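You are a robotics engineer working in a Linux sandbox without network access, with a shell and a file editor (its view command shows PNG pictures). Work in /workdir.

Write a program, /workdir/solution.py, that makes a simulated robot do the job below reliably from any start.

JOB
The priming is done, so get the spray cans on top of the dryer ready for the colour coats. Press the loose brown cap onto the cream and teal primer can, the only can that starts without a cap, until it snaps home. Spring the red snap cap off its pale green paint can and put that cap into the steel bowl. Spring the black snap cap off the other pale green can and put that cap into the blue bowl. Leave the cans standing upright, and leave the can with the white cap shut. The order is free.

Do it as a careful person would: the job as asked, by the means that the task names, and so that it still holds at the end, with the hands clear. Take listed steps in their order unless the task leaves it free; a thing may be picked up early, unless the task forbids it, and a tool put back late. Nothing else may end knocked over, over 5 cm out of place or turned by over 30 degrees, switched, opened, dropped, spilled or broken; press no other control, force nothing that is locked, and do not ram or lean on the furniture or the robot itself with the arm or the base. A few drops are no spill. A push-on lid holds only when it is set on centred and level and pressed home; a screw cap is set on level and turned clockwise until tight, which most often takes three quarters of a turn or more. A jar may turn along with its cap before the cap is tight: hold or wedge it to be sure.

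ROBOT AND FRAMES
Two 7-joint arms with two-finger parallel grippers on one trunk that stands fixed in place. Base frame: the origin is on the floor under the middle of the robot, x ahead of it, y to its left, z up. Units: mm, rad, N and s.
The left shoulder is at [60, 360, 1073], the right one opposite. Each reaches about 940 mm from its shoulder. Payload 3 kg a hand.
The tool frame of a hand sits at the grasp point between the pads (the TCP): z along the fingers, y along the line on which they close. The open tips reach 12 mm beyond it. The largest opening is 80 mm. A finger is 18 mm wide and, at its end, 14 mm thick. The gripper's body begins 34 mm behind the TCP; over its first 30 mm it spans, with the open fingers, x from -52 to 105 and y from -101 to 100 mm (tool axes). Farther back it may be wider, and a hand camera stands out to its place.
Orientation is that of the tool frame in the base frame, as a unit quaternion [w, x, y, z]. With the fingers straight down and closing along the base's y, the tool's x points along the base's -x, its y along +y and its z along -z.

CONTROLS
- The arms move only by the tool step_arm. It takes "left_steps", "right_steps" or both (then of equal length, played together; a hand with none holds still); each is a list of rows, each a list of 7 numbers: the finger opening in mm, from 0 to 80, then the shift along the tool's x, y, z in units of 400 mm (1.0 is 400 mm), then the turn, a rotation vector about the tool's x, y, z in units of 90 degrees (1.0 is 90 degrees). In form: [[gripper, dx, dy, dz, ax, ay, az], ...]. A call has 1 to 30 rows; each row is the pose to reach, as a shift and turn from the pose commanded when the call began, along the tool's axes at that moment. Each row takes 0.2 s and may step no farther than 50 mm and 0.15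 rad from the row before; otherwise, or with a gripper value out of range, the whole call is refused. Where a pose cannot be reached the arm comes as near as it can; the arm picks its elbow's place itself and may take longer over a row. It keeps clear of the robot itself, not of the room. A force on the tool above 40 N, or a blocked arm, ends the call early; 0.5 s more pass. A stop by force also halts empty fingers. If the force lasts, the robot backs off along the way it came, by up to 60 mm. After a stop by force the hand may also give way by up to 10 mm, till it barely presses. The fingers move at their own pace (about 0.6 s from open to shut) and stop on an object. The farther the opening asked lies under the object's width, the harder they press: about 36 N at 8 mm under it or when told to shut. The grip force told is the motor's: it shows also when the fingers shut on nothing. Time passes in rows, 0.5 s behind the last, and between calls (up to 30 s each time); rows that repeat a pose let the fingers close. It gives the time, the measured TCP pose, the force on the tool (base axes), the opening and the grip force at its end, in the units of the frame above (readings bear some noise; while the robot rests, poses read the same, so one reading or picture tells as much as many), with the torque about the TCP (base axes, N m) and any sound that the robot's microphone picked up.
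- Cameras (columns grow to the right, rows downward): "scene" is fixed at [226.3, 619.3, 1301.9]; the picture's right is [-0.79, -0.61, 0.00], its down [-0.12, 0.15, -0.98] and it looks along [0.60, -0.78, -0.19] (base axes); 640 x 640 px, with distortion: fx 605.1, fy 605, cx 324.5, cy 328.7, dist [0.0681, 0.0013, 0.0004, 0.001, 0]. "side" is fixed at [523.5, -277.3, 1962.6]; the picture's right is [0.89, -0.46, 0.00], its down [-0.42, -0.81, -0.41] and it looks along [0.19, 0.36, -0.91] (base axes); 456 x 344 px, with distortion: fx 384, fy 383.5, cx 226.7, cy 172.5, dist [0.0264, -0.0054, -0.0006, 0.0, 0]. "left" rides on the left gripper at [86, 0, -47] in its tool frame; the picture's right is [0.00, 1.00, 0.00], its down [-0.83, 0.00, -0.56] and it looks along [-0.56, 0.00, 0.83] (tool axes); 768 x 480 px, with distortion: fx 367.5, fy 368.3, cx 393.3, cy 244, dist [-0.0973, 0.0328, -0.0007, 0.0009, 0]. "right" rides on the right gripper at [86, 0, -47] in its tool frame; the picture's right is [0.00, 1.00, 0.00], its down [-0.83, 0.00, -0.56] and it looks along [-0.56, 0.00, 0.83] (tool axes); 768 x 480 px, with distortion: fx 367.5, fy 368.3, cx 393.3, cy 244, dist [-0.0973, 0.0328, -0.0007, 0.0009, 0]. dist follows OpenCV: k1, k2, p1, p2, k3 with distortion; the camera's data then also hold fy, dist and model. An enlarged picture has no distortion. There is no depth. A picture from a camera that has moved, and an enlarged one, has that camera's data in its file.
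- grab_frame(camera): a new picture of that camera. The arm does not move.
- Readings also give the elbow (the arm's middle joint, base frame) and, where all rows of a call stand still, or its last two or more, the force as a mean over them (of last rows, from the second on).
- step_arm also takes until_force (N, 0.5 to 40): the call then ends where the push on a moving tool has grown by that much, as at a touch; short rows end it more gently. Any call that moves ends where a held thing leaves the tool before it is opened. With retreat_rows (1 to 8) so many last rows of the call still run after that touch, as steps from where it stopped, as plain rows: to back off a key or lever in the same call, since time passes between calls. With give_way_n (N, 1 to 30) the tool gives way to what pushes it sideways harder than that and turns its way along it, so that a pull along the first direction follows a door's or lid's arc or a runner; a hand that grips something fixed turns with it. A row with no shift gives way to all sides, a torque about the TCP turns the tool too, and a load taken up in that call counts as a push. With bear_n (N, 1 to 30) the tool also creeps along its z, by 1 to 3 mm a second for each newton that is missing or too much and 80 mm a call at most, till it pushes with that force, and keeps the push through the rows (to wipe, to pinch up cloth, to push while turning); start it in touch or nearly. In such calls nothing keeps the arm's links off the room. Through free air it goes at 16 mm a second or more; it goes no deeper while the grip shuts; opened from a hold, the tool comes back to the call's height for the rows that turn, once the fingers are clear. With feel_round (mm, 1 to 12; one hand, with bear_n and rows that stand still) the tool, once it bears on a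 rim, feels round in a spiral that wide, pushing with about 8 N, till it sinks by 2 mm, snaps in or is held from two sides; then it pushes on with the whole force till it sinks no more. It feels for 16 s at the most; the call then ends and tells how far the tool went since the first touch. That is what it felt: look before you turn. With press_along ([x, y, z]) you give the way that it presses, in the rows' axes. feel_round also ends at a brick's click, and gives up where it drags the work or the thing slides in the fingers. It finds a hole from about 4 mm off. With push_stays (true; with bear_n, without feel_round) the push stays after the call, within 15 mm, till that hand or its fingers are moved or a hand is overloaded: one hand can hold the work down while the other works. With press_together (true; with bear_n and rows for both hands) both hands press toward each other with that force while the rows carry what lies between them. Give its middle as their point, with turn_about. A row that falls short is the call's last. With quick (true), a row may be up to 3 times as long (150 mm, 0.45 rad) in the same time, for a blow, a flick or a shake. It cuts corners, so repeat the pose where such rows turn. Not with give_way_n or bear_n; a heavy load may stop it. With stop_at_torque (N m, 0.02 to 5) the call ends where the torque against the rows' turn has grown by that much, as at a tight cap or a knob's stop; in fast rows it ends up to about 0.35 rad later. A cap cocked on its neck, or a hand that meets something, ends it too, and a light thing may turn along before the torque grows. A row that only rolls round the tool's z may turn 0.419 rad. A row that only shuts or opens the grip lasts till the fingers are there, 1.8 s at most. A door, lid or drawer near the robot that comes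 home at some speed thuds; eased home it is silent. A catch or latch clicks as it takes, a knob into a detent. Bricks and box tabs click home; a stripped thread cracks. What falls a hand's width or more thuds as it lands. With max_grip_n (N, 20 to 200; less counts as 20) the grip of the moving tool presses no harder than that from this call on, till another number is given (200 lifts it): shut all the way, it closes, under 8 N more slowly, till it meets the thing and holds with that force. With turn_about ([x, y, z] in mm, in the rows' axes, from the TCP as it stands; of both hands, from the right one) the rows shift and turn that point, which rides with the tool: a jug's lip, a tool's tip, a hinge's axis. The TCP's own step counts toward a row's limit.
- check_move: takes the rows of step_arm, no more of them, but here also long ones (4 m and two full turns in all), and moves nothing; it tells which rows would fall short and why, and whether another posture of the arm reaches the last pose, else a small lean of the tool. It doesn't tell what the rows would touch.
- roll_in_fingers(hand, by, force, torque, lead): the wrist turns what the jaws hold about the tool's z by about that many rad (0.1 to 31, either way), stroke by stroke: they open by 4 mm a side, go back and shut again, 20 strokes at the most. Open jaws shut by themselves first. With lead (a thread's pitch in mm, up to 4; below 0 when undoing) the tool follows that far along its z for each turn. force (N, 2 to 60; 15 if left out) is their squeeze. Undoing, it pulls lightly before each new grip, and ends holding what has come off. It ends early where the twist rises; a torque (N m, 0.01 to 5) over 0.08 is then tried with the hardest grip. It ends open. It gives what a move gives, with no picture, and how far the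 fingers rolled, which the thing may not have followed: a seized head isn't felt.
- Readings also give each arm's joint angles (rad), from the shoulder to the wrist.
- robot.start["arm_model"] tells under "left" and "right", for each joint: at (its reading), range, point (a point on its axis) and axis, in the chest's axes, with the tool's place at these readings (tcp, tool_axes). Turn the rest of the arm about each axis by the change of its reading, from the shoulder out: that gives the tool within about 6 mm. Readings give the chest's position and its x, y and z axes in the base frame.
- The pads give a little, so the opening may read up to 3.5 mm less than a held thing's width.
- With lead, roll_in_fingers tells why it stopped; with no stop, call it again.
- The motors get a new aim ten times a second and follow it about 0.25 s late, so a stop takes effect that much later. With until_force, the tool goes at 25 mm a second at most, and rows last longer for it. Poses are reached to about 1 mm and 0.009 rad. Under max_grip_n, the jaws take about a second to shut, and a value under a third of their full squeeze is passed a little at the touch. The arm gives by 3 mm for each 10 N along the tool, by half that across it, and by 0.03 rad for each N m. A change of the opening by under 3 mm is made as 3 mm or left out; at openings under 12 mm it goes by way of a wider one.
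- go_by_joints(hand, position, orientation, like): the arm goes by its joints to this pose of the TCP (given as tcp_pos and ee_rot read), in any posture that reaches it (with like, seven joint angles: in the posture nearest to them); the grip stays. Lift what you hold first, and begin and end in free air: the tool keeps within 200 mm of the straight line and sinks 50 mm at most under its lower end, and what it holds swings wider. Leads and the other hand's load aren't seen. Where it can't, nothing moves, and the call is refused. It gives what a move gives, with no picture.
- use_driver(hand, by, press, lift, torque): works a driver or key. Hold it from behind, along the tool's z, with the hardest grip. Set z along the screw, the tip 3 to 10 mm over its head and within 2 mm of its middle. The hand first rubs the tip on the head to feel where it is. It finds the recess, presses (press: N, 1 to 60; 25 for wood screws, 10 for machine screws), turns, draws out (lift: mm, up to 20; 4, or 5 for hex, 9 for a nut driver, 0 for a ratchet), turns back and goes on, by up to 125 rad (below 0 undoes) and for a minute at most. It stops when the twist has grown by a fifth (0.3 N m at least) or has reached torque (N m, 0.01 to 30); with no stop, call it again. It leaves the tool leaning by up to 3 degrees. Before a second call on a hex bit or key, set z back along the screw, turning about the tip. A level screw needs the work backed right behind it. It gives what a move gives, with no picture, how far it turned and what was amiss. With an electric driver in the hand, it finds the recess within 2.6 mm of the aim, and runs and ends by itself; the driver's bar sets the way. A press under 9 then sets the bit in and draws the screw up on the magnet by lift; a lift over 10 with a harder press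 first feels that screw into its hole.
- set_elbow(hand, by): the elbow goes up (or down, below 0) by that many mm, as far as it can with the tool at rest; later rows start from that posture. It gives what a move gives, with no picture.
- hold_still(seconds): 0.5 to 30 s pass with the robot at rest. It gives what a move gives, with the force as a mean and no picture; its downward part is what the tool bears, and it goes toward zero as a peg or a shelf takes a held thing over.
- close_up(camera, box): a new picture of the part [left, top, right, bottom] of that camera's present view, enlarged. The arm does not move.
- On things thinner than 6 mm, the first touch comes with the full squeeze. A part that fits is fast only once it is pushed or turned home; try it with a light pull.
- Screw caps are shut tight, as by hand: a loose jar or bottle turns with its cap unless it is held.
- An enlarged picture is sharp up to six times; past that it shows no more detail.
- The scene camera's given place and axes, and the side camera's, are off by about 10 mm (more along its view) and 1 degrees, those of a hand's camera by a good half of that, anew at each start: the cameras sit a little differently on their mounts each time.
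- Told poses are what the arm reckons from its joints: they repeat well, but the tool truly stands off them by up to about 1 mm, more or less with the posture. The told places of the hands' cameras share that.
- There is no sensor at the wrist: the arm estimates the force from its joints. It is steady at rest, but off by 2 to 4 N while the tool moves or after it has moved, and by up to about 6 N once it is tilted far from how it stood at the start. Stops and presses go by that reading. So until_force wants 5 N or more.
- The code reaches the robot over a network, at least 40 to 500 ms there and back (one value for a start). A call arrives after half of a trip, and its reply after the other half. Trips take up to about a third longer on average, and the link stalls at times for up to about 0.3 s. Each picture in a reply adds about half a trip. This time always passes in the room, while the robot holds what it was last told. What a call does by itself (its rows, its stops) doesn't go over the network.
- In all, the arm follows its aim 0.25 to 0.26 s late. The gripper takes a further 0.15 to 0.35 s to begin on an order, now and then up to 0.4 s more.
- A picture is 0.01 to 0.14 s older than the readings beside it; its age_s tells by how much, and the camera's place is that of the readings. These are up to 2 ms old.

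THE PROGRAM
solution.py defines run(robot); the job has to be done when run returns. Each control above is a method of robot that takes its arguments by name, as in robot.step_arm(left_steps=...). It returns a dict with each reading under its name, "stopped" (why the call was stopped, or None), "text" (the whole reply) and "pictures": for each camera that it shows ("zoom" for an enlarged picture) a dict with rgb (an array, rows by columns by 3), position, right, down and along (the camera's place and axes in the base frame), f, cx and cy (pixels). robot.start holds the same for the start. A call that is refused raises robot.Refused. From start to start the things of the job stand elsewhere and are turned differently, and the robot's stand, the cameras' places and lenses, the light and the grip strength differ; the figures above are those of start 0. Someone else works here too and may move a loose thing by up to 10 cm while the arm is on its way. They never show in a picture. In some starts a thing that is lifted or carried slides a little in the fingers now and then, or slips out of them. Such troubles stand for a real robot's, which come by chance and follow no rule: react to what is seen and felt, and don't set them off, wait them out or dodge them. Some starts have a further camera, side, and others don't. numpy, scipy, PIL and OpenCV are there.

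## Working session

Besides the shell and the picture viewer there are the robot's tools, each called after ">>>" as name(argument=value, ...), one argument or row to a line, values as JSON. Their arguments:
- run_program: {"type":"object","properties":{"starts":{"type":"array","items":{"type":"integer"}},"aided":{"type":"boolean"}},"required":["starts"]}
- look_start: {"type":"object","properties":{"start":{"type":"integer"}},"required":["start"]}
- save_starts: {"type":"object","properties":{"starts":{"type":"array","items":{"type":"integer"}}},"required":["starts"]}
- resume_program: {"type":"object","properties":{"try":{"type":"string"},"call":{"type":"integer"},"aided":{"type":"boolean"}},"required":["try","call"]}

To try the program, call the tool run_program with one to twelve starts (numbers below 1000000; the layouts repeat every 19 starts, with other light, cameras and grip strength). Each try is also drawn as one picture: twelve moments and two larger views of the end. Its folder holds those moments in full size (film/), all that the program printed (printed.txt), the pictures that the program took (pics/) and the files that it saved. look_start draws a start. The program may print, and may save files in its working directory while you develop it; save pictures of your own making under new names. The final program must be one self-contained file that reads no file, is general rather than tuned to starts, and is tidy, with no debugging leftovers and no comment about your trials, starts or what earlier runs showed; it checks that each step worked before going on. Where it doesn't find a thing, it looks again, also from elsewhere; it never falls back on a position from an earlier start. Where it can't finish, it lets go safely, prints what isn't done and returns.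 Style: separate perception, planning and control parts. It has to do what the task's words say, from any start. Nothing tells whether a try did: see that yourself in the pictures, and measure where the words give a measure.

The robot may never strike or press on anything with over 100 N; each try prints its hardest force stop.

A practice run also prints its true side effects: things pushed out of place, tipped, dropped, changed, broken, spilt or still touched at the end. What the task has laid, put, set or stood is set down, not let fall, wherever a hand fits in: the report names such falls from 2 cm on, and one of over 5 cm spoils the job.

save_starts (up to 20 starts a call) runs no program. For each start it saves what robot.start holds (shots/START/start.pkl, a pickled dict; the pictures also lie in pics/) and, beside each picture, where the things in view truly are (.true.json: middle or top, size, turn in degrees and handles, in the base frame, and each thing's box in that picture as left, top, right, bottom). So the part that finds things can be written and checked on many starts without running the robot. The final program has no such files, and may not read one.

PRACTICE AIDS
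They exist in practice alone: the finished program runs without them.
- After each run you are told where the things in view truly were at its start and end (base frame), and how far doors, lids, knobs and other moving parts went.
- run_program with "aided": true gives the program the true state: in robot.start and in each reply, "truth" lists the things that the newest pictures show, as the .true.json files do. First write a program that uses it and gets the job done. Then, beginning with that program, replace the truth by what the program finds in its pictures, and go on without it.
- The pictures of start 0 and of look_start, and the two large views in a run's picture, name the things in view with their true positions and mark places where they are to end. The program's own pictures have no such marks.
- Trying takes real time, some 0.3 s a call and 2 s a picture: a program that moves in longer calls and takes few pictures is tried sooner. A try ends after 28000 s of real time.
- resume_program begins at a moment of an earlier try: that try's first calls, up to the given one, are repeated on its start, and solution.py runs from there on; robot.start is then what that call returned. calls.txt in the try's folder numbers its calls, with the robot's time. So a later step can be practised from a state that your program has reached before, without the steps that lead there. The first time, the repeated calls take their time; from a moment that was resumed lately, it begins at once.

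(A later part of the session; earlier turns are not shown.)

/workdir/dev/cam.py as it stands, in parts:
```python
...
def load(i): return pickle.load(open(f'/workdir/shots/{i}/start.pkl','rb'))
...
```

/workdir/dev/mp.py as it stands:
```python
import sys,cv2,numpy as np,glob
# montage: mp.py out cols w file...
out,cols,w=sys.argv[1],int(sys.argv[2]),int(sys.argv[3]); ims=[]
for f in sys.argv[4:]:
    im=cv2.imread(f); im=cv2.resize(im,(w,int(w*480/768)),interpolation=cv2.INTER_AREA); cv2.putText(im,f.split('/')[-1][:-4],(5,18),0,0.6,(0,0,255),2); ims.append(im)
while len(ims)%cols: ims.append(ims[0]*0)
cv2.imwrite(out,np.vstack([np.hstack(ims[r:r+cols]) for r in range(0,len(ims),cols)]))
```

```bash
cd /workdir; sed -n 30,75p runs/013_start1/log.txt | cut -c1-110; echo; sed -n 120,146p runs/013_start18/log.txt | cut -c1-200; for d in runs/01[23]_*; do echo $d $(grep -o "'primer can cap', \[[^]]*\]" $d/log.txt | uniq | head -3); done
```

```text
30 38.2 grab_frame right [537.7, -213.7, 1366.2] F [0.0, -0.5, -1.4] w 79.9 0.1   [('primer can', [492.0, 110.
31 40.7 go_by_joints right [470.2, -177.4, 1340.3] F [-0.7, -1.0, 0.3] w 79.9 0.0 0.03  
32 42.1 go_by_joints right [400.9, -158.6, 1286.7] F [1.7, -1.3, 0.7] w 79.9 0.1   
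33 42.1 grab_frame right [400.9, -158.6, 1286.7] F [1.7, -1.3, 0.7] w 79.9 0.1   [('primer can', [492.0, 110.0
34 44.1 go_by_joints right [307.4, -203.6, 1306.3] F [-0.4, 0.7, -1.9] w 79.9 0.0 0.04  
35 45.6 go_by_joints right [284.4, -268.7, 1281.1] F [1.1, -1.2, 0.3] w 79.9 0.1 0.07  
36 47.9 go_by_joints right [313.9, -289.5, 1212.5] F [1.3, 0.4, 0.5] w 79.9 0.0 0.1  
37 50.0 go_by_joints right [273.0, -309.2, 1413.5] F [-0.9, -1.3, -1.8] w 79.9 0.1 0.11  
38 60.5 go_by_joints left [356.8, 129.3, 1394.1] F [0.9, 0.6, -0.8] w 79.9 0.1 0.01  
39 61.9 go_by_joints left [314.0, 20.8, 1235.8] F [-0.3, 1.6, 1.6] w 79.9 0.1 0.11  
40 63.4 go_by_joints left [373.3, -82.7, 1229.7] F [0.7, 0.9, 0.6] w 79.9 0.1 0.05  
41 64.6 go_by_joints left [397.0, -153.6, 1218.8] F [-1.6, -0.5, 0.5] w 79.9 0.1 0.02  
42 65.8 go_by_joints left [421.4, -217.9, 1183.0] F [-1.9, 0.8, 0.3] w 79.9 0.2   
43 65.8 grab_frame left [421.4, -217.9, 1183.0] F [-1.9, 0.8, 0.3] w 79.9 0.2   [('primer can', [492.0, 110.0,
44 65.8 grab_frame right [273.8, -309.3, 1413.6] F [-0.4, -1.5, -0.8] w 79.9 0.1   [('primer can', [492.0, 110
45 67.2 step_arm left [420.1, -221.1, 1153.1] F [-0.1, -0.2, 0.0] w 79.9 0.0   
46 67.2 grab_frame left [420.1, -221.1, 1153.1] F [-0.1, -0.2, 0.0] w 79.9 0.0   [('primer can', [492.0, 110.0
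47 68.1 step_arm left [420.1, -221.0, 1153.2] F [-0.2, -0.1, 0.1] w 79.9 0.1   
48 68.1 grab_frame left [420.1, -221.0, 1153.2] F [-0.2, -0.1, 0.1] w 79.9 0.1   [('primer can', [492.0, 110.0
49 69.0 step_arm left [420.2, -220.9, 1153.2] F [-0.2, -0.2, 0.2] w 79.9 0.1   
50 69.0 grab_frame left [420.2, -220.9, 1153.2] F [-0.2, -0.2, 0.2] w 79.9 0.1   [('primer can', [492.0, 110.0
51 69.9 step_arm left [420.1, -221.0, 1153.2] F [-0.2, -0.1, 0.1] w 79.9 0.1   
52 69.9 grab_frame left [420.1, -221.0, 1153.2] F [-0.2, -0.1, 0.1] w 79.9 0.1   [('primer can', [492.0, 110.0
53 71.3 step_arm left [416.7, -197.6, 1177.5] F [-1.6, -0.9, 0.4] w 79.9 0.0   
54 73.8 go_by_joints left [417.8, -211.7, 1174.7] F [-1.4, 1.2, -0.6] w 79.9 0.0 0.02  
55 74.8 go_by_joints left [413.9, -228.7, 1178.7] F [-2.2, -0.3, -0.5] w 79.9 0.1 0.02  
56 74.8 grab_frame left [413.9, -228.7, 1178.7] F [-2.2, -0.3, -0.5] w 79.9 0.1   [('primer can', [492.0, 110.
57 74.8 grab_frame right [273.7, -309.1, 1413.7] F [-1.6, -0.1, -0.8] w 79.9 0.1   [('primer can', [492.0, 110
58 76.0 step_arm left [413.8, -228.8, 1159.3] F [-0.5, -0.5, -0.6] w 79.9 0.0   
59 76.0 grab_frame left [413.8, -228.8, 1159.3] F [-0.5, -0.5, -0.6] w 79.9 0.0   [('primer can', [492.0, 110.
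60 76.9 step_arm left [413.7, -228.9, 1159.5] F [-0.5, -0.3, -0.6] w 79.9 0.1   
61 76.9 grab_frame left [413.7, -228.9, 1159.5] F [-0.5, -0.3, -0.6] w 79.9 0.1   [('primer can', [492.0, 110.
62 77.8 step_arm left [413.7, -228.9, 1159.5] F [-0.6, -0.4, -0.5] w 79.9 0.1   
63 77.8 grab_frame left [413.7, -228.9, 1159.5] F [-0.6, -0.4, -0.5] w 79.9 0.1   [('primer can', [492.0, 110.
64 78.7 step_arm left [413.7, -228.9, 1159.5] F [-0.5, -0.4, -0.6] w 79.9 0.0   
65 78.7 grab_frame left [413.7, -228.9, 1159.5] F [-0.5, -0.4, -0.6] w 79.9 0.0   [('primer can', [492.0, 110.
66 80.2 step_arm left [416.5, -215.1, 1189.8] F [-1.7, 1.6, 1.3] w 79.9 0.1   
67 82.5 go_by_joints left [437.3, -207.9, 1185.9] F [-1.8, -0.6, 0.7] w 79.9 0.1 0.02  
68 82.5 grab_frame left [437.3, -207.9, 1185.9] F [-1.8, -0.6, 0.7] w 79.9 0.1   [('primer can', [492.0, 110.0
69 82.5 grab_frame right [273.8, -309.2, 1413.6] F [-1.2, -0.3, -1.4] w 79.9 0.1   [('primer can', [492.0, 110
70 84.1 step_arm left [431.0, -214.7, 1144.2] F [-0.3, 0.0, 0.8] w 79.9 0.1   
71 84.1 grab_frame left [431.0, -214.7, 1144.2] F [-0.3, 0.0, 0.8] w 79.9 0.1   [('primer can', [492.0, 110.0,
72 84.9 step_arm left [431.0, -214.6, 1144.5] F [-0.3, -0.2, 0.9] w 79.9 0.1   
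73 84.9 grab_frame left [431.0, -214.6, 1144.5] F [-0.3, -0.2, 0.9] w 79.9 0.1   [('primer can', [492.0, 110.0
74 85.8 step_arm left [431.0, -214.6, 1144.5] F [-0.3, -0.1, 0.8] w 79.9 0.1   
75 85.8 grab_frame left [431.0, -214.6, 1144.5] F [-0.3, -0.1, 0.8] w 79.9 0.1   [('primer can', [492.0, 110.0

120 203.4 grab_frame right [684.1, -47.5, 1230.3] F [0.6, -3.8, -4.3] w 79.9 0.1   [('primer can', [670.0, 121.0, 1007.0], 0), ('red paint can', [665.0, -286.0, 1023.0], 0), ('red paint can cap', [835
121 207.5 step_arm right [684.4, -47.9, 1024.5] F [-1.0, -3.0, -3.6] w 79.9 0.0   
122 207.5 grab_frame right [684.4, -47.9, 1024.5] F [-1.0, -3.0, -3.6] w 79.9 0.0   [('primer can', [670.0, 121.0, 1007.0], 0), ('red paint can', [665.0, -286.0, 1023.0], 0), ('red paint can cap', [83
123 208.6 step_arm right [684.4, -47.9, 1024.6] F [-1.2, -3.2, -3.5] w 79.9 0.1   
124 212.9 step_arm right [735.6, 25.6, 1025.2] F [-2.0, -2.9, -2.5] w 79.9 0.1   
125 215.1 step_arm right [735.1, 26.0, 1025.5] F [-1.5, -3.6, -2.8] w 64.8 33.2   
126 217.5 go_by_joints left [582.5, 147.8, 1349.5] F [-1.9, -0.9, 2.9] w 79.9 0.0 0.02  
127 219.3 go_by_joints left [709.8, 31.2, 1181.8] F [-0.9, -0.4, 0.1] w 79.9 0.1 0.04  
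128 219.3 grab_frame left [709.8, 31.2, 1181.8] F [-0.9, -0.4, 0.1] w 79.9 0.1   [('primer can', [670.0, 121.0, 1007.0], 0), ('red paint can', [665.0, -286.0, 1023.0], 0), ('red paint can cap', [835.0
129 219.3 grab_frame right [735.4, 25.8, 1025.6] F [-1.6, -1.5, -2.4] w 64.8 32.9   [('primer can', [670.0, 121.0, 1007.0], 0), ('red paint can', [665.0, -286.0, 1023.0], 0), ('red paint can cap', [83
130 221.0 step_arm left [735.9, 29.0, 1162.0] F [-1.1, -0.2, 1.0] w 79.9 0.0   
131 221.0 grab_frame left [735.9, 29.0, 1162.0] F [-1.1, -0.2, 1.0] w 79.9 0.0   [('primer can', [670.0, 121.0, 1007.0], 0), ('red paint can', [665.0, -286.0, 1023.0], 0), ('red paint can cap', [835.0
132 222.1 step_arm left [736.0, 28.9, 1162.2] F [-0.4, -0.8, 1.6] w 79.9 0.0   
133 225.5 step_arm left [735.7, 28.7, 1096.3] F [0.8, -2.1, 0.7] w 79.9 0.0   
134 227.7 step_arm left [736.0, 28.5, 1096.3] F [1.2, -2.0, 1.6] w 61.4 32.5   
135 228.9 step_arm left [736.2, 28.4, 1097.4] F [0.2, -1.1, -5.4] w 61.0 32.6   
136 230.1 step_arm left [736.3, 28.2, 1100.4] F [1.3, -0.4, -10.4] w 61.0 32.8   
137 231.4 step_arm left [735.5, 28.5, 1108.5] F [-1.1, 0.3, 1.0] w 61.0 33.1  ['heard: pop'] 
138 232.8 step_arm left [735.4, 29.1, 1142.3] F [-0.6, 0.1, 0.6] w 11.1 0.1  ['stopped in row 4 (left hand): the held thing left the tool; the commanded pose is now the measured one'] 
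139 234.3 hold_still right [735.2, 25.6, 1025.0] F [-1.7, -2.1, -3.4] w 64.8 32.4   
140 236.5 step_arm left [735.5, 29.0, 1142.0] F [-0.4, -0.1, 0.5] w 79.9 0.0   
141 238.5 step_arm right [735.2, 25.7, 1025.0] F [-1.9, -2.7, -3.8] w 79.9 0.1   
142 240.0 step_arm left [704.8, 40.7, 1181.6] F [-0.2, -1.1, 0.7] w 79.9 0.1   
143 242.4 step_arm right [683.6, -47.5, 1024.4] F [-2.2, -3.3, -4.5] w 79.9 0.1   
144 246.1 step_arm right [684.0, -47.6, 1231.6] F [-1.3, -3.0, -4.5] w 79.9 0.1   
145 248.2 go_by_joints left [581.7, 161.0, 1347.2] F [0.2, -0.2, 1.7] w 79.9 0.1 0.05  
146 249.9 go_by_joints left [410.3, 274.5, 1413.8] F [-2.3, -0.9, 1.1] w 79.9 0.0 0.01  
runs/012_start11 'primer can cap', [660.0, 160.0, 934.0] 'primer can cap', [668.0, 78.0, 1244.0] 'primer can cap', [711.0, 67.0, 1150.0]
runs/012_start12 'primer can cap', [610.0, 210.0, 934.0] 'primer can cap', [732.0, 185.0, 1241.0] 'primer can cap', [807.0, 163.0, 1150.0]
runs/012_start13 'primer can cap', [510.0, 210.0, 934.0] 'primer can cap', [701.0, 155.0, 1234.0] 'primer can cap', [700.0, 155.0, 1234.0]
runs/012_start16 'primer can cap', [660.0, 160.0, 934.0] 'primer can cap', [708.0, 175.0, 1233.0] 'primer can cap', [707.0, 175.0, 1233.0]
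runs/012_start5 'primer can cap', [610.0, 210.0, 934.0] 'primer can cap', [654.0, 195.0, 1235.0] 'primer can cap', [711.0, 183.0, 1150.0]
runs/012_start8 'primer can cap', [560.0, 210.0, 934.0] 'primer can cap', [710.0, 176.0, 1244.0] 'primer can cap', [711.0, 176.0, 1245.0]
runs/013_start1 'primer can cap', [510.0, 210.0, 934.0]
runs/013_start10 'primer can cap', [510.0, 210.0, 934.0] 'primer can cap', [682.0, 154.0, 1230.0] 'primer can cap', [683.0, 154.0, 1230.0]
runs/013_start14 'primer can cap', [560.0, 260.0, 934.0] 'primer can cap', [747.0, 233.0, 1230.0] 'primer can cap', [776.0, 235.0, 1150.0]
runs/013_start15 'primer can cap', [660.0, 210.0, 934.0] 'primer can cap', [816.0, 195.0, 1238.0] 'primer can cap', [815.0, 195.0, 1238.0]
runs/013_start17 'primer can cap', [560.0, 160.0, 934.0] 'primer can cap', [712.0, 129.0, 1233.0] 'primer can cap', [711.0, 129.0, 1233.0]
runs/013_start18 'primer can cap', [660.0, 260.0, 934.0]
runs/013_start2 'primer can cap', [510.0, 110.0, 934.0] 'primer can cap', [625.0, 74.0, 1233.0] 'primer can cap', [625.0, 75.0, 1233.0]
runs/013_start3 'primer can cap', [660.0, 210.0, 934.0] 'primer can cap', [748.0, 175.0, 1237.0] 'primer can cap', [749.0, 175.0, 1236.0]
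runs/013_start4 'primer can cap', [610.0, 260.0, 934.0] 'primer can cap', [706.0, 248.0, 1238.0] 'primer can cap', [760.0, 250.0, 1150.0]
runs/013_start6 'primer can cap', [560.0, 210.0, 934.0] 'primer can cap', [664.0, 155.0, 1234.0] 'primer can cap', [679.0, 146.0, 1150.0]
runs/013_start7 'primer can cap', [660.0, 260.0, 934.0] 'primer can cap', [754.0, 240.0, 1231.0] 'primer can cap', [841.0, 220.0, 1150.0]
runs/013_start9 'primer can cap', [610.0, 260.0, 934.0] 'primer can cap', [615.0, 139.0, 1238.0] 'primer can cap', [635.0, 127.0, 1149.0]
```

```bash
cd /workdir && sed -n 43,48p runs/013_start1/calls.txt | cut -c1-600; ls runs/013_start1/film; python - <<'E'
import pickle,numpy as np
S=pickle.load(open('/workdir/runs/013_start1/shots.pkl','rb'))
for s in S:
    if s['n'] in (46,59,71): print(s['reply'])
E
```

```text
43 65.9 s grab_frame
44 66.0 s grab_frame
45 67.2 s step_arm
46 67.3 s grab_frame
47 68.1 s step_arm
48 68.2 s grab_frame
00_0s.png
01_33s.png
02_60s.png
03_93s.png
04_139s.png
05_175s.png
06_252s.png
07_319s.png
08_438s.png
09_606s.png
10_672s.png
11_753s.png
{'stopped': None, 't': 67.2, 'left_tcp_pos': [420.1, -221.1, 1153.1], 'left_ee_rot': [-0.177, 0.686, 0.179, 0.683], 'left_contact_force': [-0.1, -0.2, 0.0], 'left_wrist_torque': [-0.06, -0.02, 0.61], 'left_gripper_width': 79.9, 'left_gripper_force': 0.0, 'left_joint angles': [1.393, 0.606, -0.066, 1.414, -1.41, 1.801, -1.107], 'left_elbow': [109.0, 117.1, 1286.2], 'left hand out of reach, approached as far as the arm can': 'row 3 (row 3: the arm would meet the other arm; short by 11.0 mm and 0.0 rad)', 'right_tcp_pos': [273.8, -309.3, 1413.6], 'right_ee_rot': [0.157, -0.299, 0.94, 0.047], 'right_contact_force': [-1.3, -1.6, -1.0], 'right_wrist_torque': [0.17, -0.17, -0.2], 'right_gripper_width':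 79.9, 'right_gripper_force': 0.1, 'right_joint angles': [1.784, -1.243, -0.248, 1.939, -0.646, 2.159, 0.627], 'right_elbow': [138.0, -622.9, 1249.8], "left joints allow a turn about the tool's z of": [2.443, -3.142], 'chest position': [-0.1, -0.3, 1073.0], 'chest axes': [[1.0, 0.0, 0.0], [0.0, 1.0, 0.0001], [0.0, -0.0001, 1.0]]}
{'stopped': None, 't': 76.0, 'left_tcp_pos': [413.8, -228.8, 1159.3], 'left_ee_rot': [-0.168, 0.686, 0.168, 0.687], 'left_contact_force': [-0.5, -0.5, -0.6], 'left_wrist_torque': [0.04, -0.04, 0.55], 'left_gripper_width': 79.9, 'left_gripper_force': 0.0, 'left_joint angles': [1.593, 0.621, -0.333, 1.421, -1.304, 1.696, -1.134], 'left_elbow': [81.0, 112.1, 1285.0], 'left hand out of reach, approached as far as the arm can': 'row 2 (row 2: the arm would meet the other arm; short by 8.0 mm and 0.0 rad)', 'right_tcp_pos': [273.8, -309.1, 1413.6], 'right_ee_rot': [0.157, -0.299, 0.94, 0.047], 'right_contact_force': [-1.5, -0.2, -0.8], 'right_wrist_torque': [0.09, -0.28, -0.25], 'right_gripper_width': 79.9, 'right_gripper_force': 0.1, 'right_joint angles': [1.784, -1.243, -0.248, 1.939, -0.646, 2.159, 0.627], 'right_elbow': [138.0, -623.1, 1250.0], "left joints allow a turn about the tool's z of": [2.443, -3.142], 'chest position': [-0.1, -0.2, 1073.0], 'chest axes': [[1.0, 0.0, 0.0], [0.0, 1.0, 0.0], [0.0, 0.0, 1.0]]}
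{'stopped': None, 't': 84.1, 'left_tcp_pos': [431.0, -214.7, 1144.2], 'left_ee_rot': [-0.172, 0.687, 0.174, 0.684], 'left_contact_force': [-0.3, 0.0, 0.8], 'left_wrist_torque': [-0.03, 0.05, 0.44], 'left_gripper_width': 79.9, 'left_gripper_force': 0.1, 'left_joint angles': [1.454, 0.597, -0.178, 1.459, -1.37, 1.728, -1.086], 'left_elbow': [103.0, 118.9, 1289.1], 'left hand out of reach, approached as far as the arm can': 'row 4 (row 4: the arm would meet the other arm; short by 9.0 mm and 0.0 rad)', 'right_tcp_pos': [273.8, -309.2, 1413.6], 'right_ee_rot': [0.157, -0.299, 0.94, 0.047], 'right_contact_force': [-1.2, -0.5, -1.0], 'right_wrist_torque': [0.15, -0.16, -0.35], 'right_gripper_width': 79.9, 'right_gripper_force': 0.0, 'right_joint angles': [1.784, -1.243, -0.248, 1.939, -0.646, 2.159, 0.627], 'right_elbow': [138.0, -623.1, 1250.0], "left joints allow a turn about the tool's z of": [2.443, -3.142], 'chest position': [-0.1, -0.3, 1073.0], 'chest axes': [[1.0, 0.0, 0.0], [0.0, 1.0, 0.0001], [0.0, -0.0001, 1.0]]}
```

View /workdir/runs/013_start1/film.png

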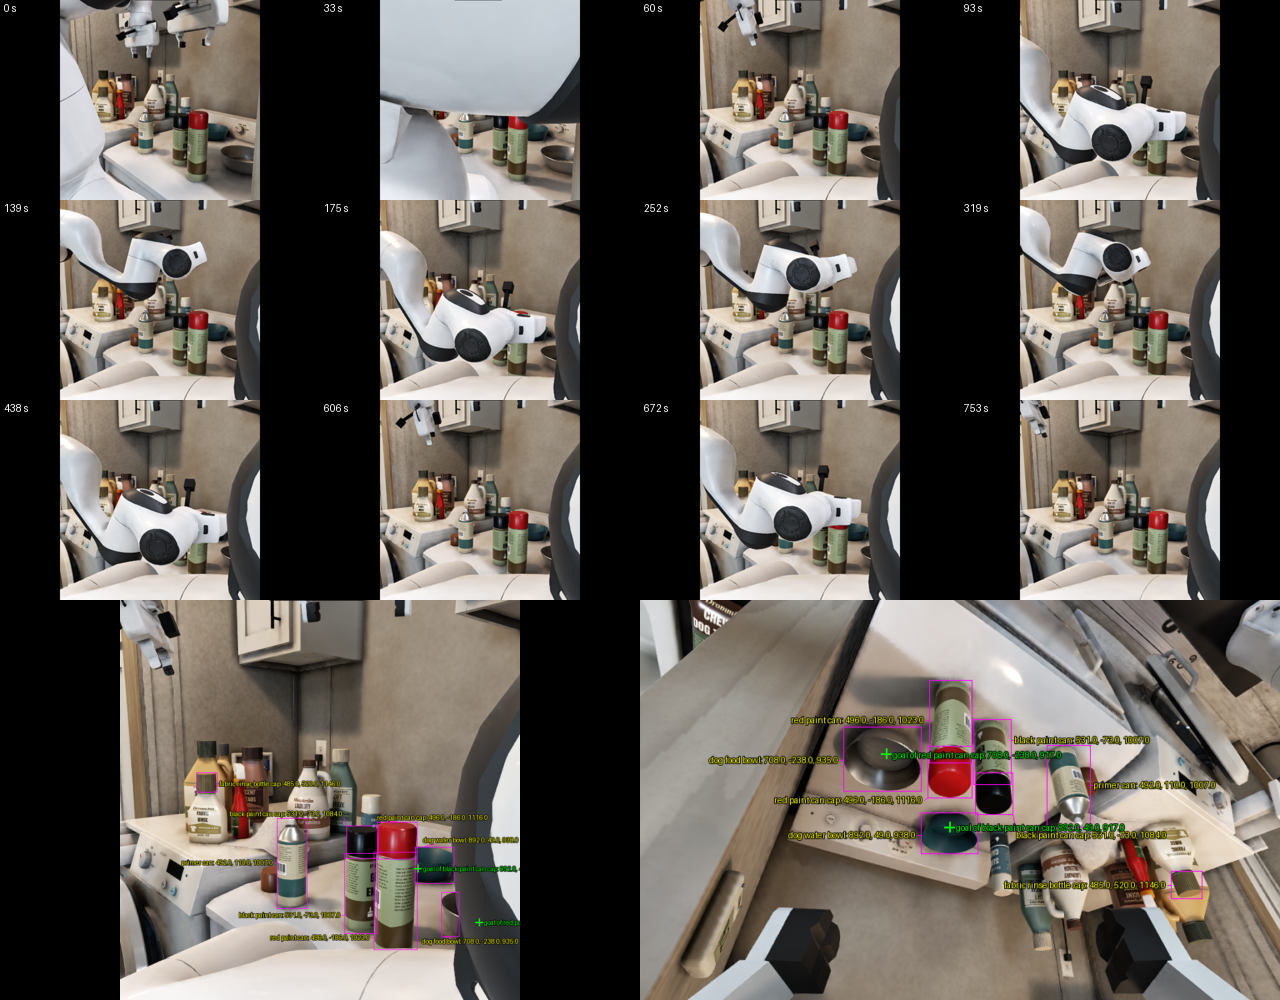

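```bash
cd /workdir && f=""; for r in 013_start1 013_start2 013_start4 013_start7 012_start11 013_start14 013_start17 013_start18; do cp runs/$r/pics/000_left.png /tmp/${r#*_}L.png; cp runs/$r/pics/000_right.png /tmp/${r#*_}R.png; f="$f /tmp/${r#*_}L.png /tmp/${r#*_}R.png"; done; python dev/mp.py /tmp/a.png 4 480 $f; python dev/mp.py /tmp/b.png 4 480 $(ls runs/013_start7/pics/*.png | tail -n +13 | head -32)
```

```text
(no output)
```

View /tmp/a.png

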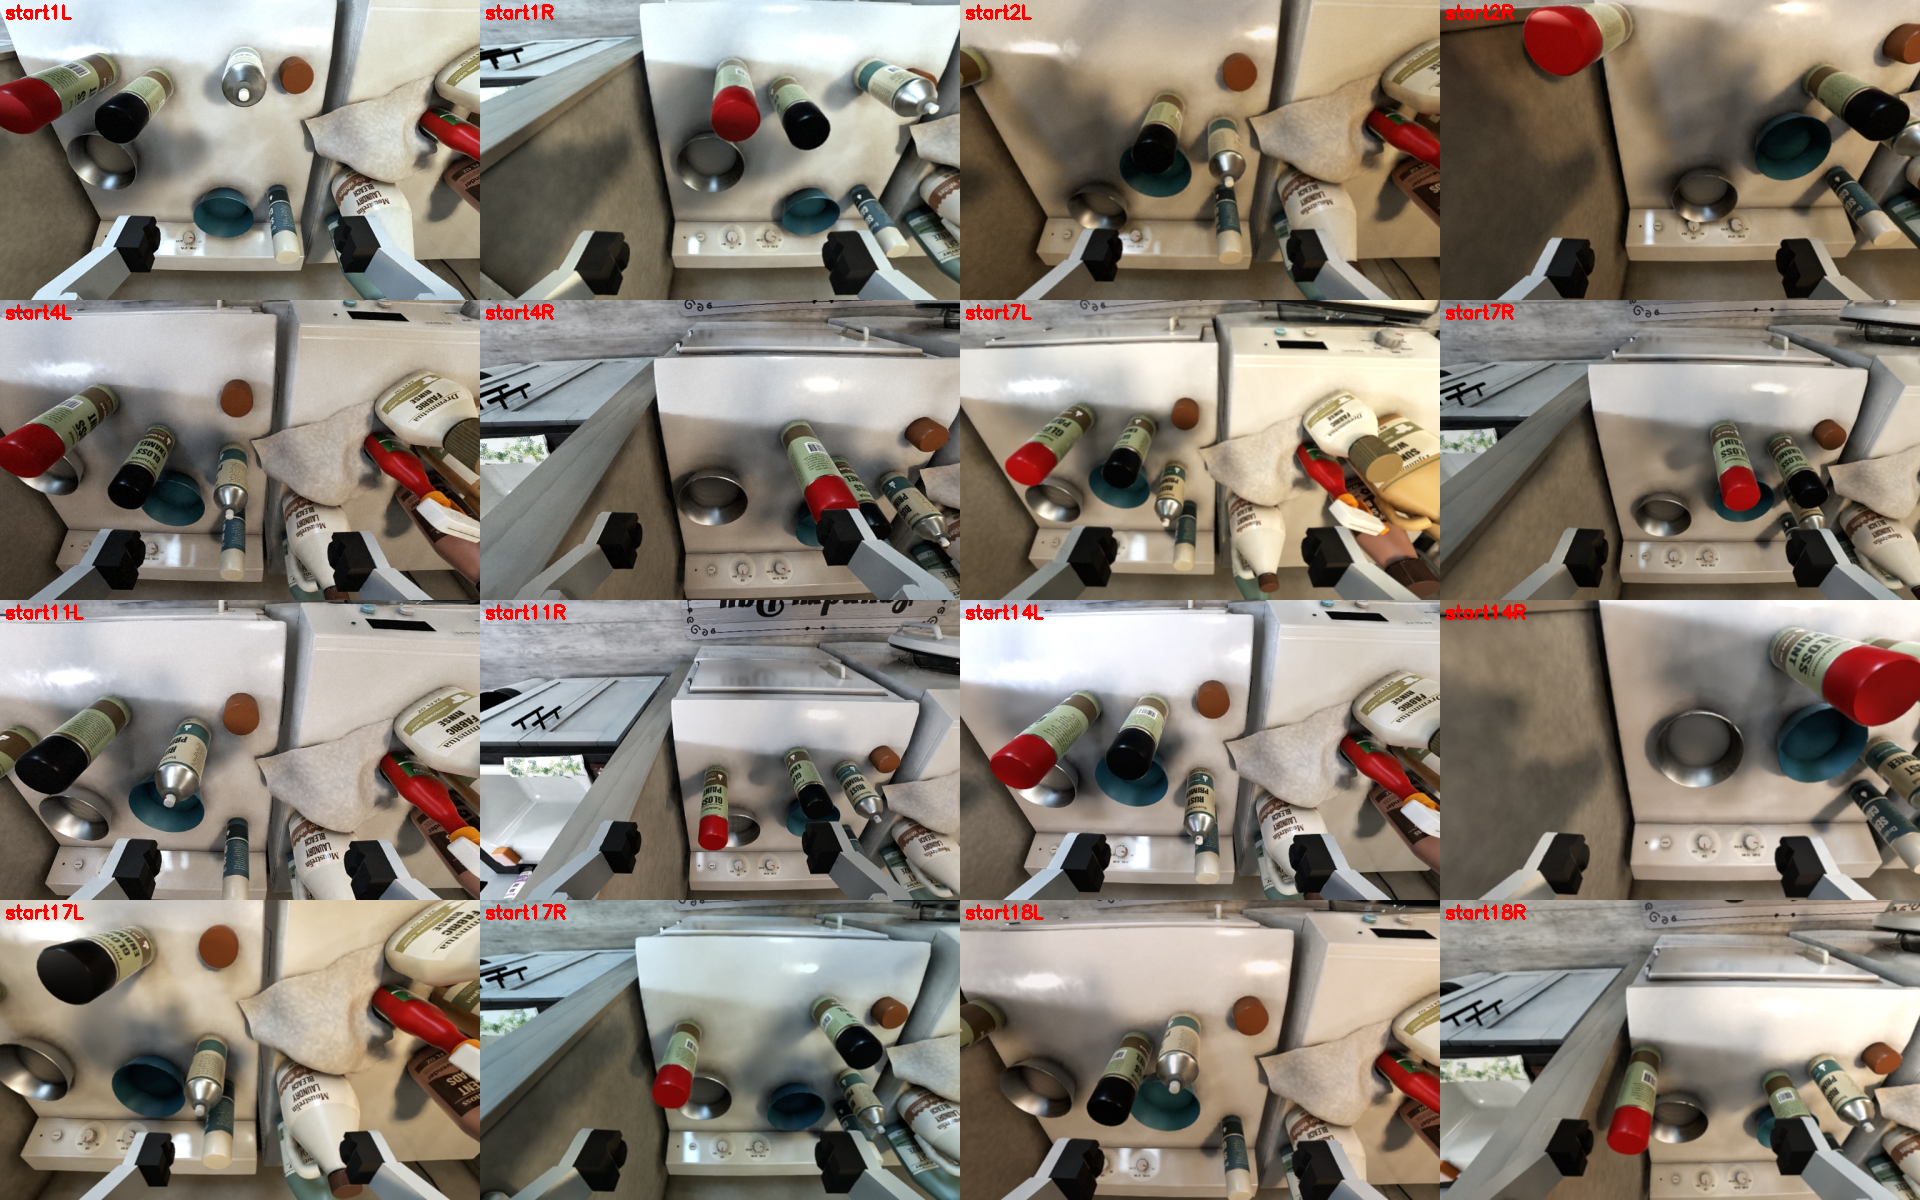

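View /tmp/b.png

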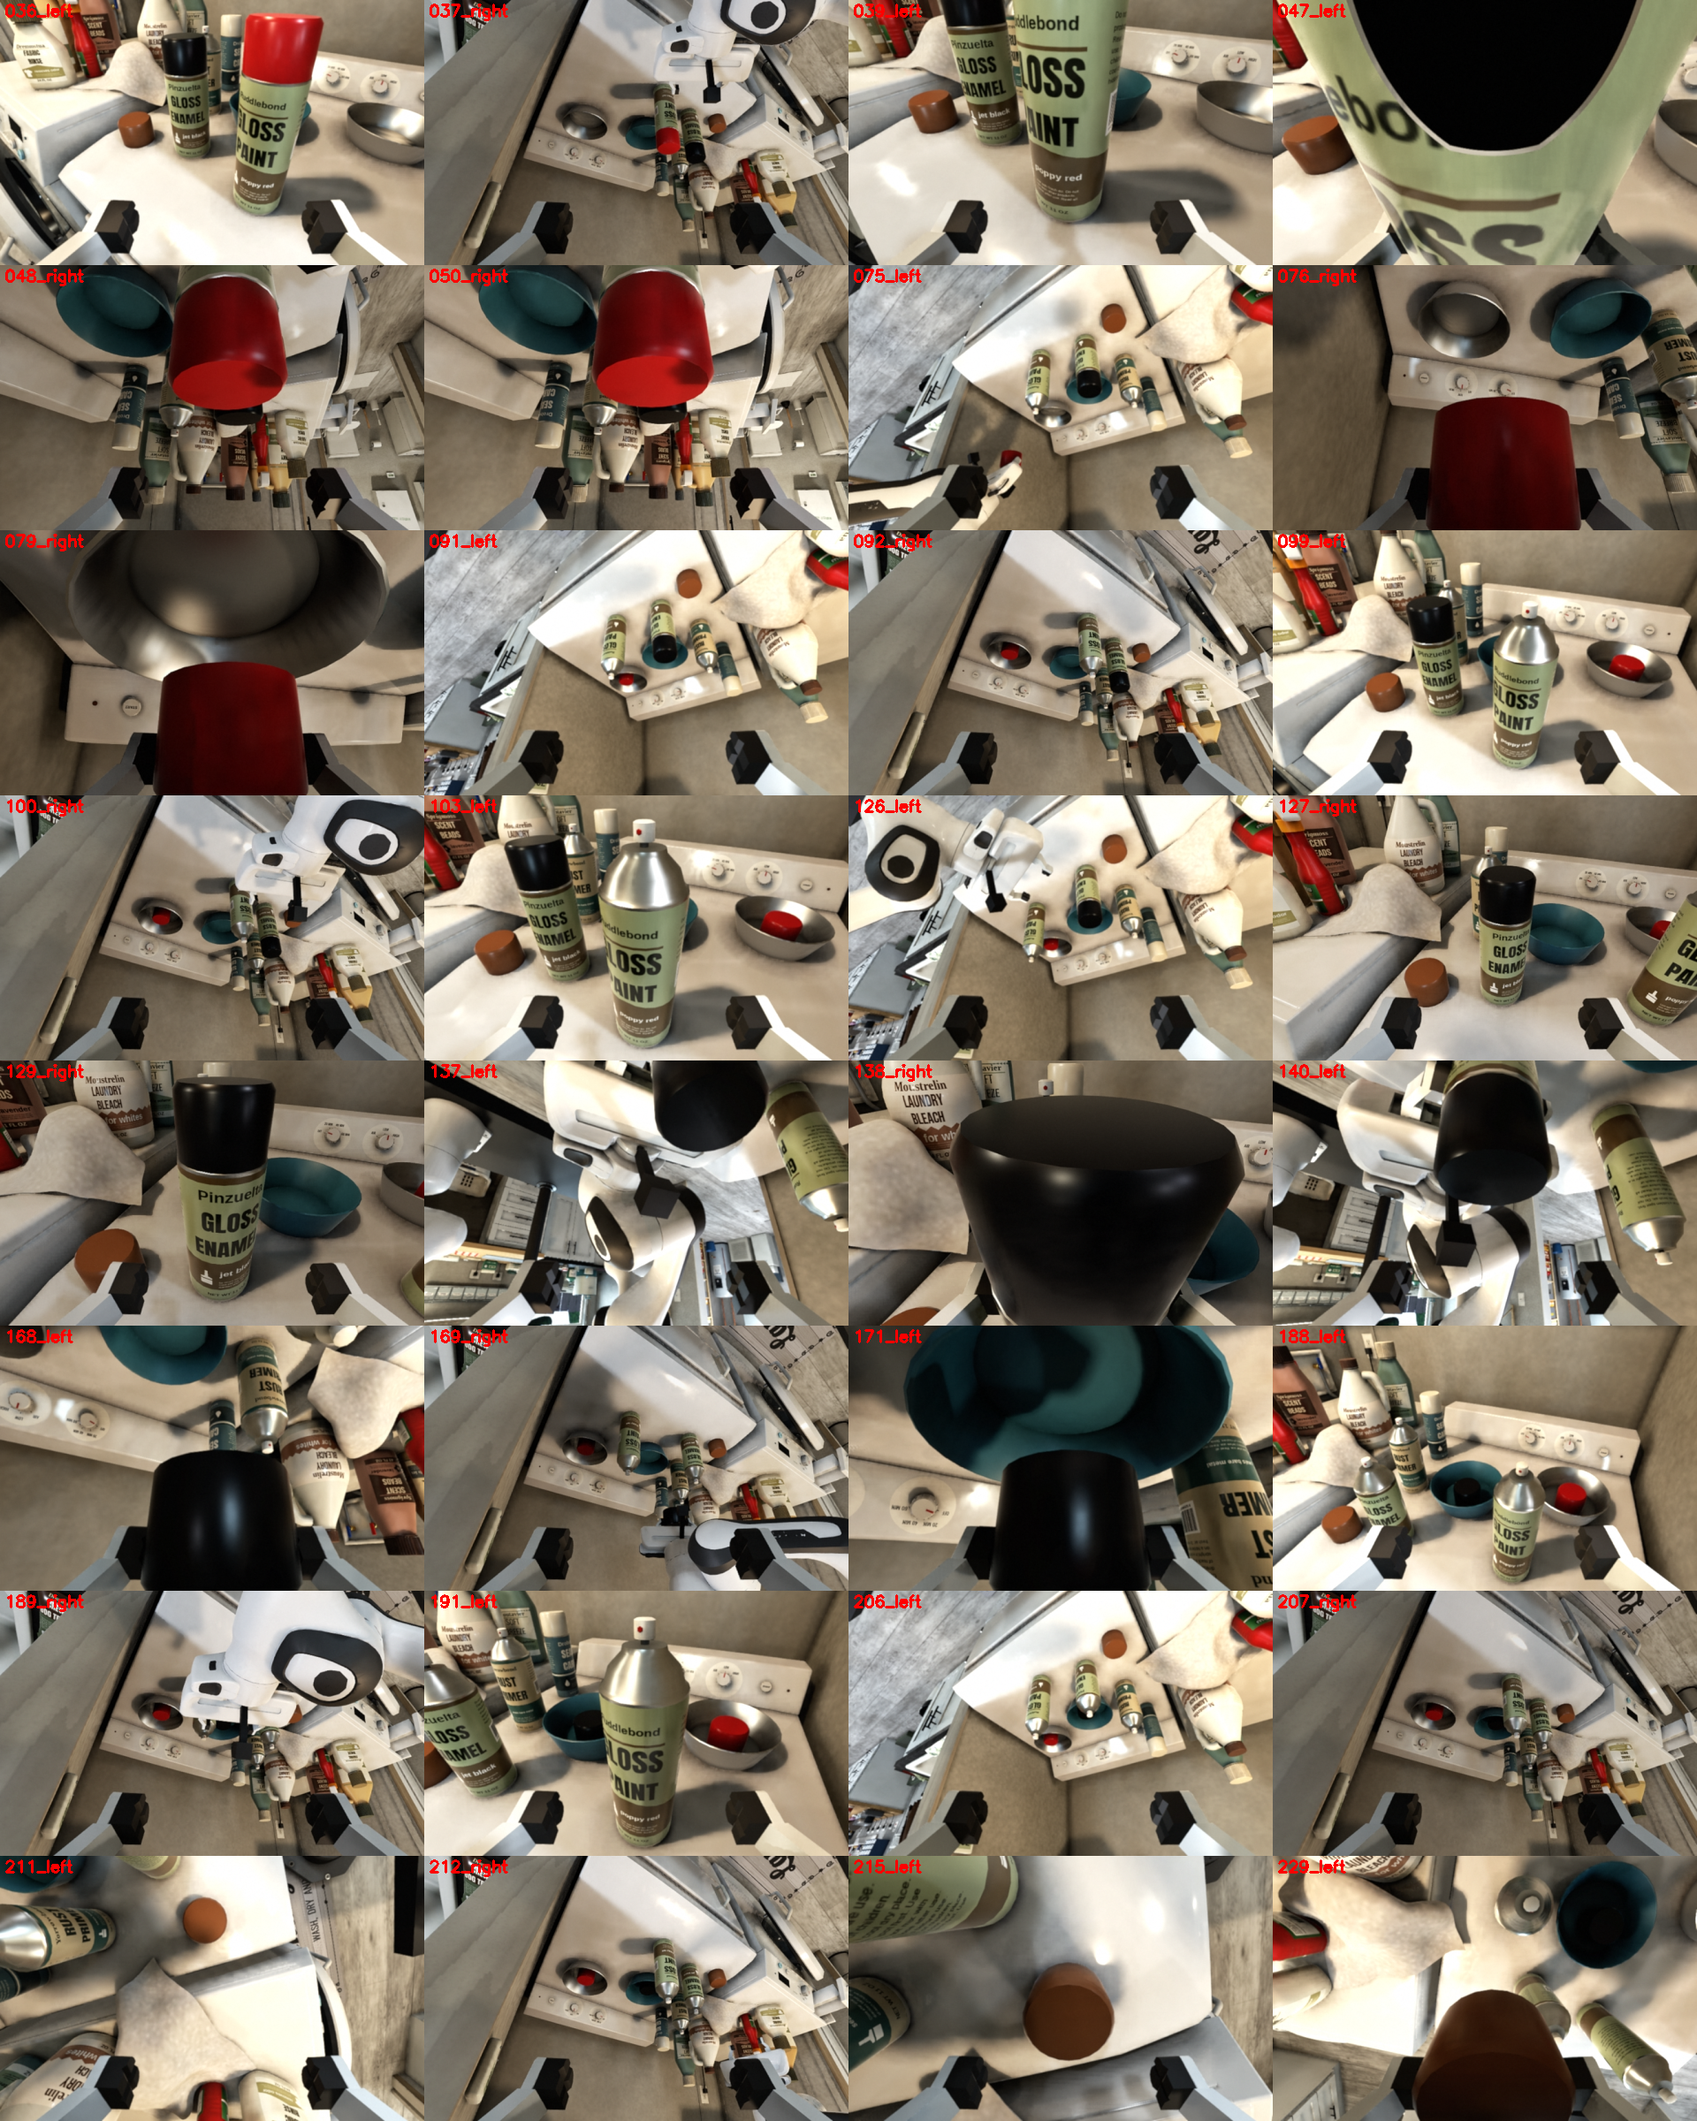

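```bash
cd /workdir && cat > dev/data.py <<'E'
import pickle,glob,json,os,numpy as np,cv2
def runs(pat='01[123]_*'):
    return sorted(glob.glob('/workdir/runs/'+pat),key=lambda d:int(d.split('start')[-1]))
def shots(d,limit=70):
    S=pickle.load(open(d+'/shots.pkl','rb')); F=[f for f in sorted(glob.glob(d+'/pics/*.png')) if not os.path.basename(f).startswith('000')]
    known={}; out=[]
    for s,f in zip(S,F):
        assert f.endswith(s['cam']+'.png'),(d,f,s['n'])
        j=json.load(open(f[:-4]+'.json'))
        assert abs(np.array(j['position'])-s['picture']['position']).max()<0.2,(f,s['n'])
        s['file']=f; s['seen']={t['name']:t for t in s['truth'] or []}; known={**known,**s['seen']}; s['known']=known; out.append(s)
    return out[:limit]
def rgb(s): return np.ascontiguousarray(cv2.imread(s['file'])[:,:,::-1])
E
python - <<'E'
import sys; sys.path.insert(0,'/workdir/dev')
from data import *
for d in runs():
    try: S=shots(d); print(d.split('/')[-1],len(S),len(glob.glob(d+'/pics/*.png')),S[-1]['file'][-13:],S[-1]['n'])
    except AssertionError as e: print('bad',e)
print(S[3]['picture']); print(S[3]['seen'].keys())
E
ls runs/013_start7/pics | wc -l
```

```text
011_start0 44 48 243_right.png 205
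013_start1 70 332 /206_left.png 180
013_start2 41 45 247_right.png 210
013_start3 44 48 253_right.png 217
013_start4 44 48 256_right.png 216
012_start5 44 48 244_right.png 211
013_start6 41 45 225_right.png 192
013_start7 44 48 251_right.png 214
012_start8 44 48 248_right.png 212
013_start9 38 42 203_right.png 169
013_start10 38 42 220_right.png 186
012_start11 50 54 315_right.png 270
012_start12 44 48 241_right.png 203
012_start13 44 48 271_right.png 233
013_start14 38 42 190_right.png 159
013_start15 38 42 200_right.png 167
012_start16 38 42 189_right.png 160
013_start17 38 42 217_right.png 183
013_start18 70 98 468_right.png 420
{'position': array([ 589.4,  231.1, 1386.1]), 'right': array([0.4424, 0.8968, 0.0014]), 'down': array([ 0.6953, -0.344 ,  0.6312]), 'along': array([ 0.5664, -0.2783, -0.7757]), 'f': 367.5, 'cx': 393.3, 'cy': 244.0, 'fy': 368.3, 'dist': array([-0.0973,  0.0328, -0.0007,  0.0009,  0.    ]), 'model': 'radial', 'age_s': 0.107}
dict_keys(['primer can', 'red paint can', 'red paint can cap', 'dog food bowl', 'black paint can', 'black paint can cap', 'dog water bowl', 'seal conditioner can cap', 'primer can cap', 'fabric rinse bottle cap', 'bleach jug'])
96
```

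```bash
cd /workdir && python - <<'E'
import cv2,numpy as np
d='runs/013_start7/pics/'
a=cv2.imread(d+'103_left.png'); b=cv2.imread(d+'039_left.png'); c=cv2.imread(d+'129_right.png')
import glob
e=cv2.imread(sorted(glob.glob(d+'*left.png'))[-2])
g=lambda im:(255*(im/255.)**0.6).astype(np.uint8)
z=lambda im,x,y,w,h,s:cv2.resize(im[y:y+h,x:x+w],None,fx=s,fy=s,interpolation=cv2.INTER_CUBIC)
top=np.hstack([z(g(b),60,340,256,140,3),z(g(b),490,340,256,140,3)])
cv2.imwrite('/tmp/a.png',np.vstack([top,np.hstack([a,c]),np.hstack([b,e])]))
E
```

```text
(no output)
```

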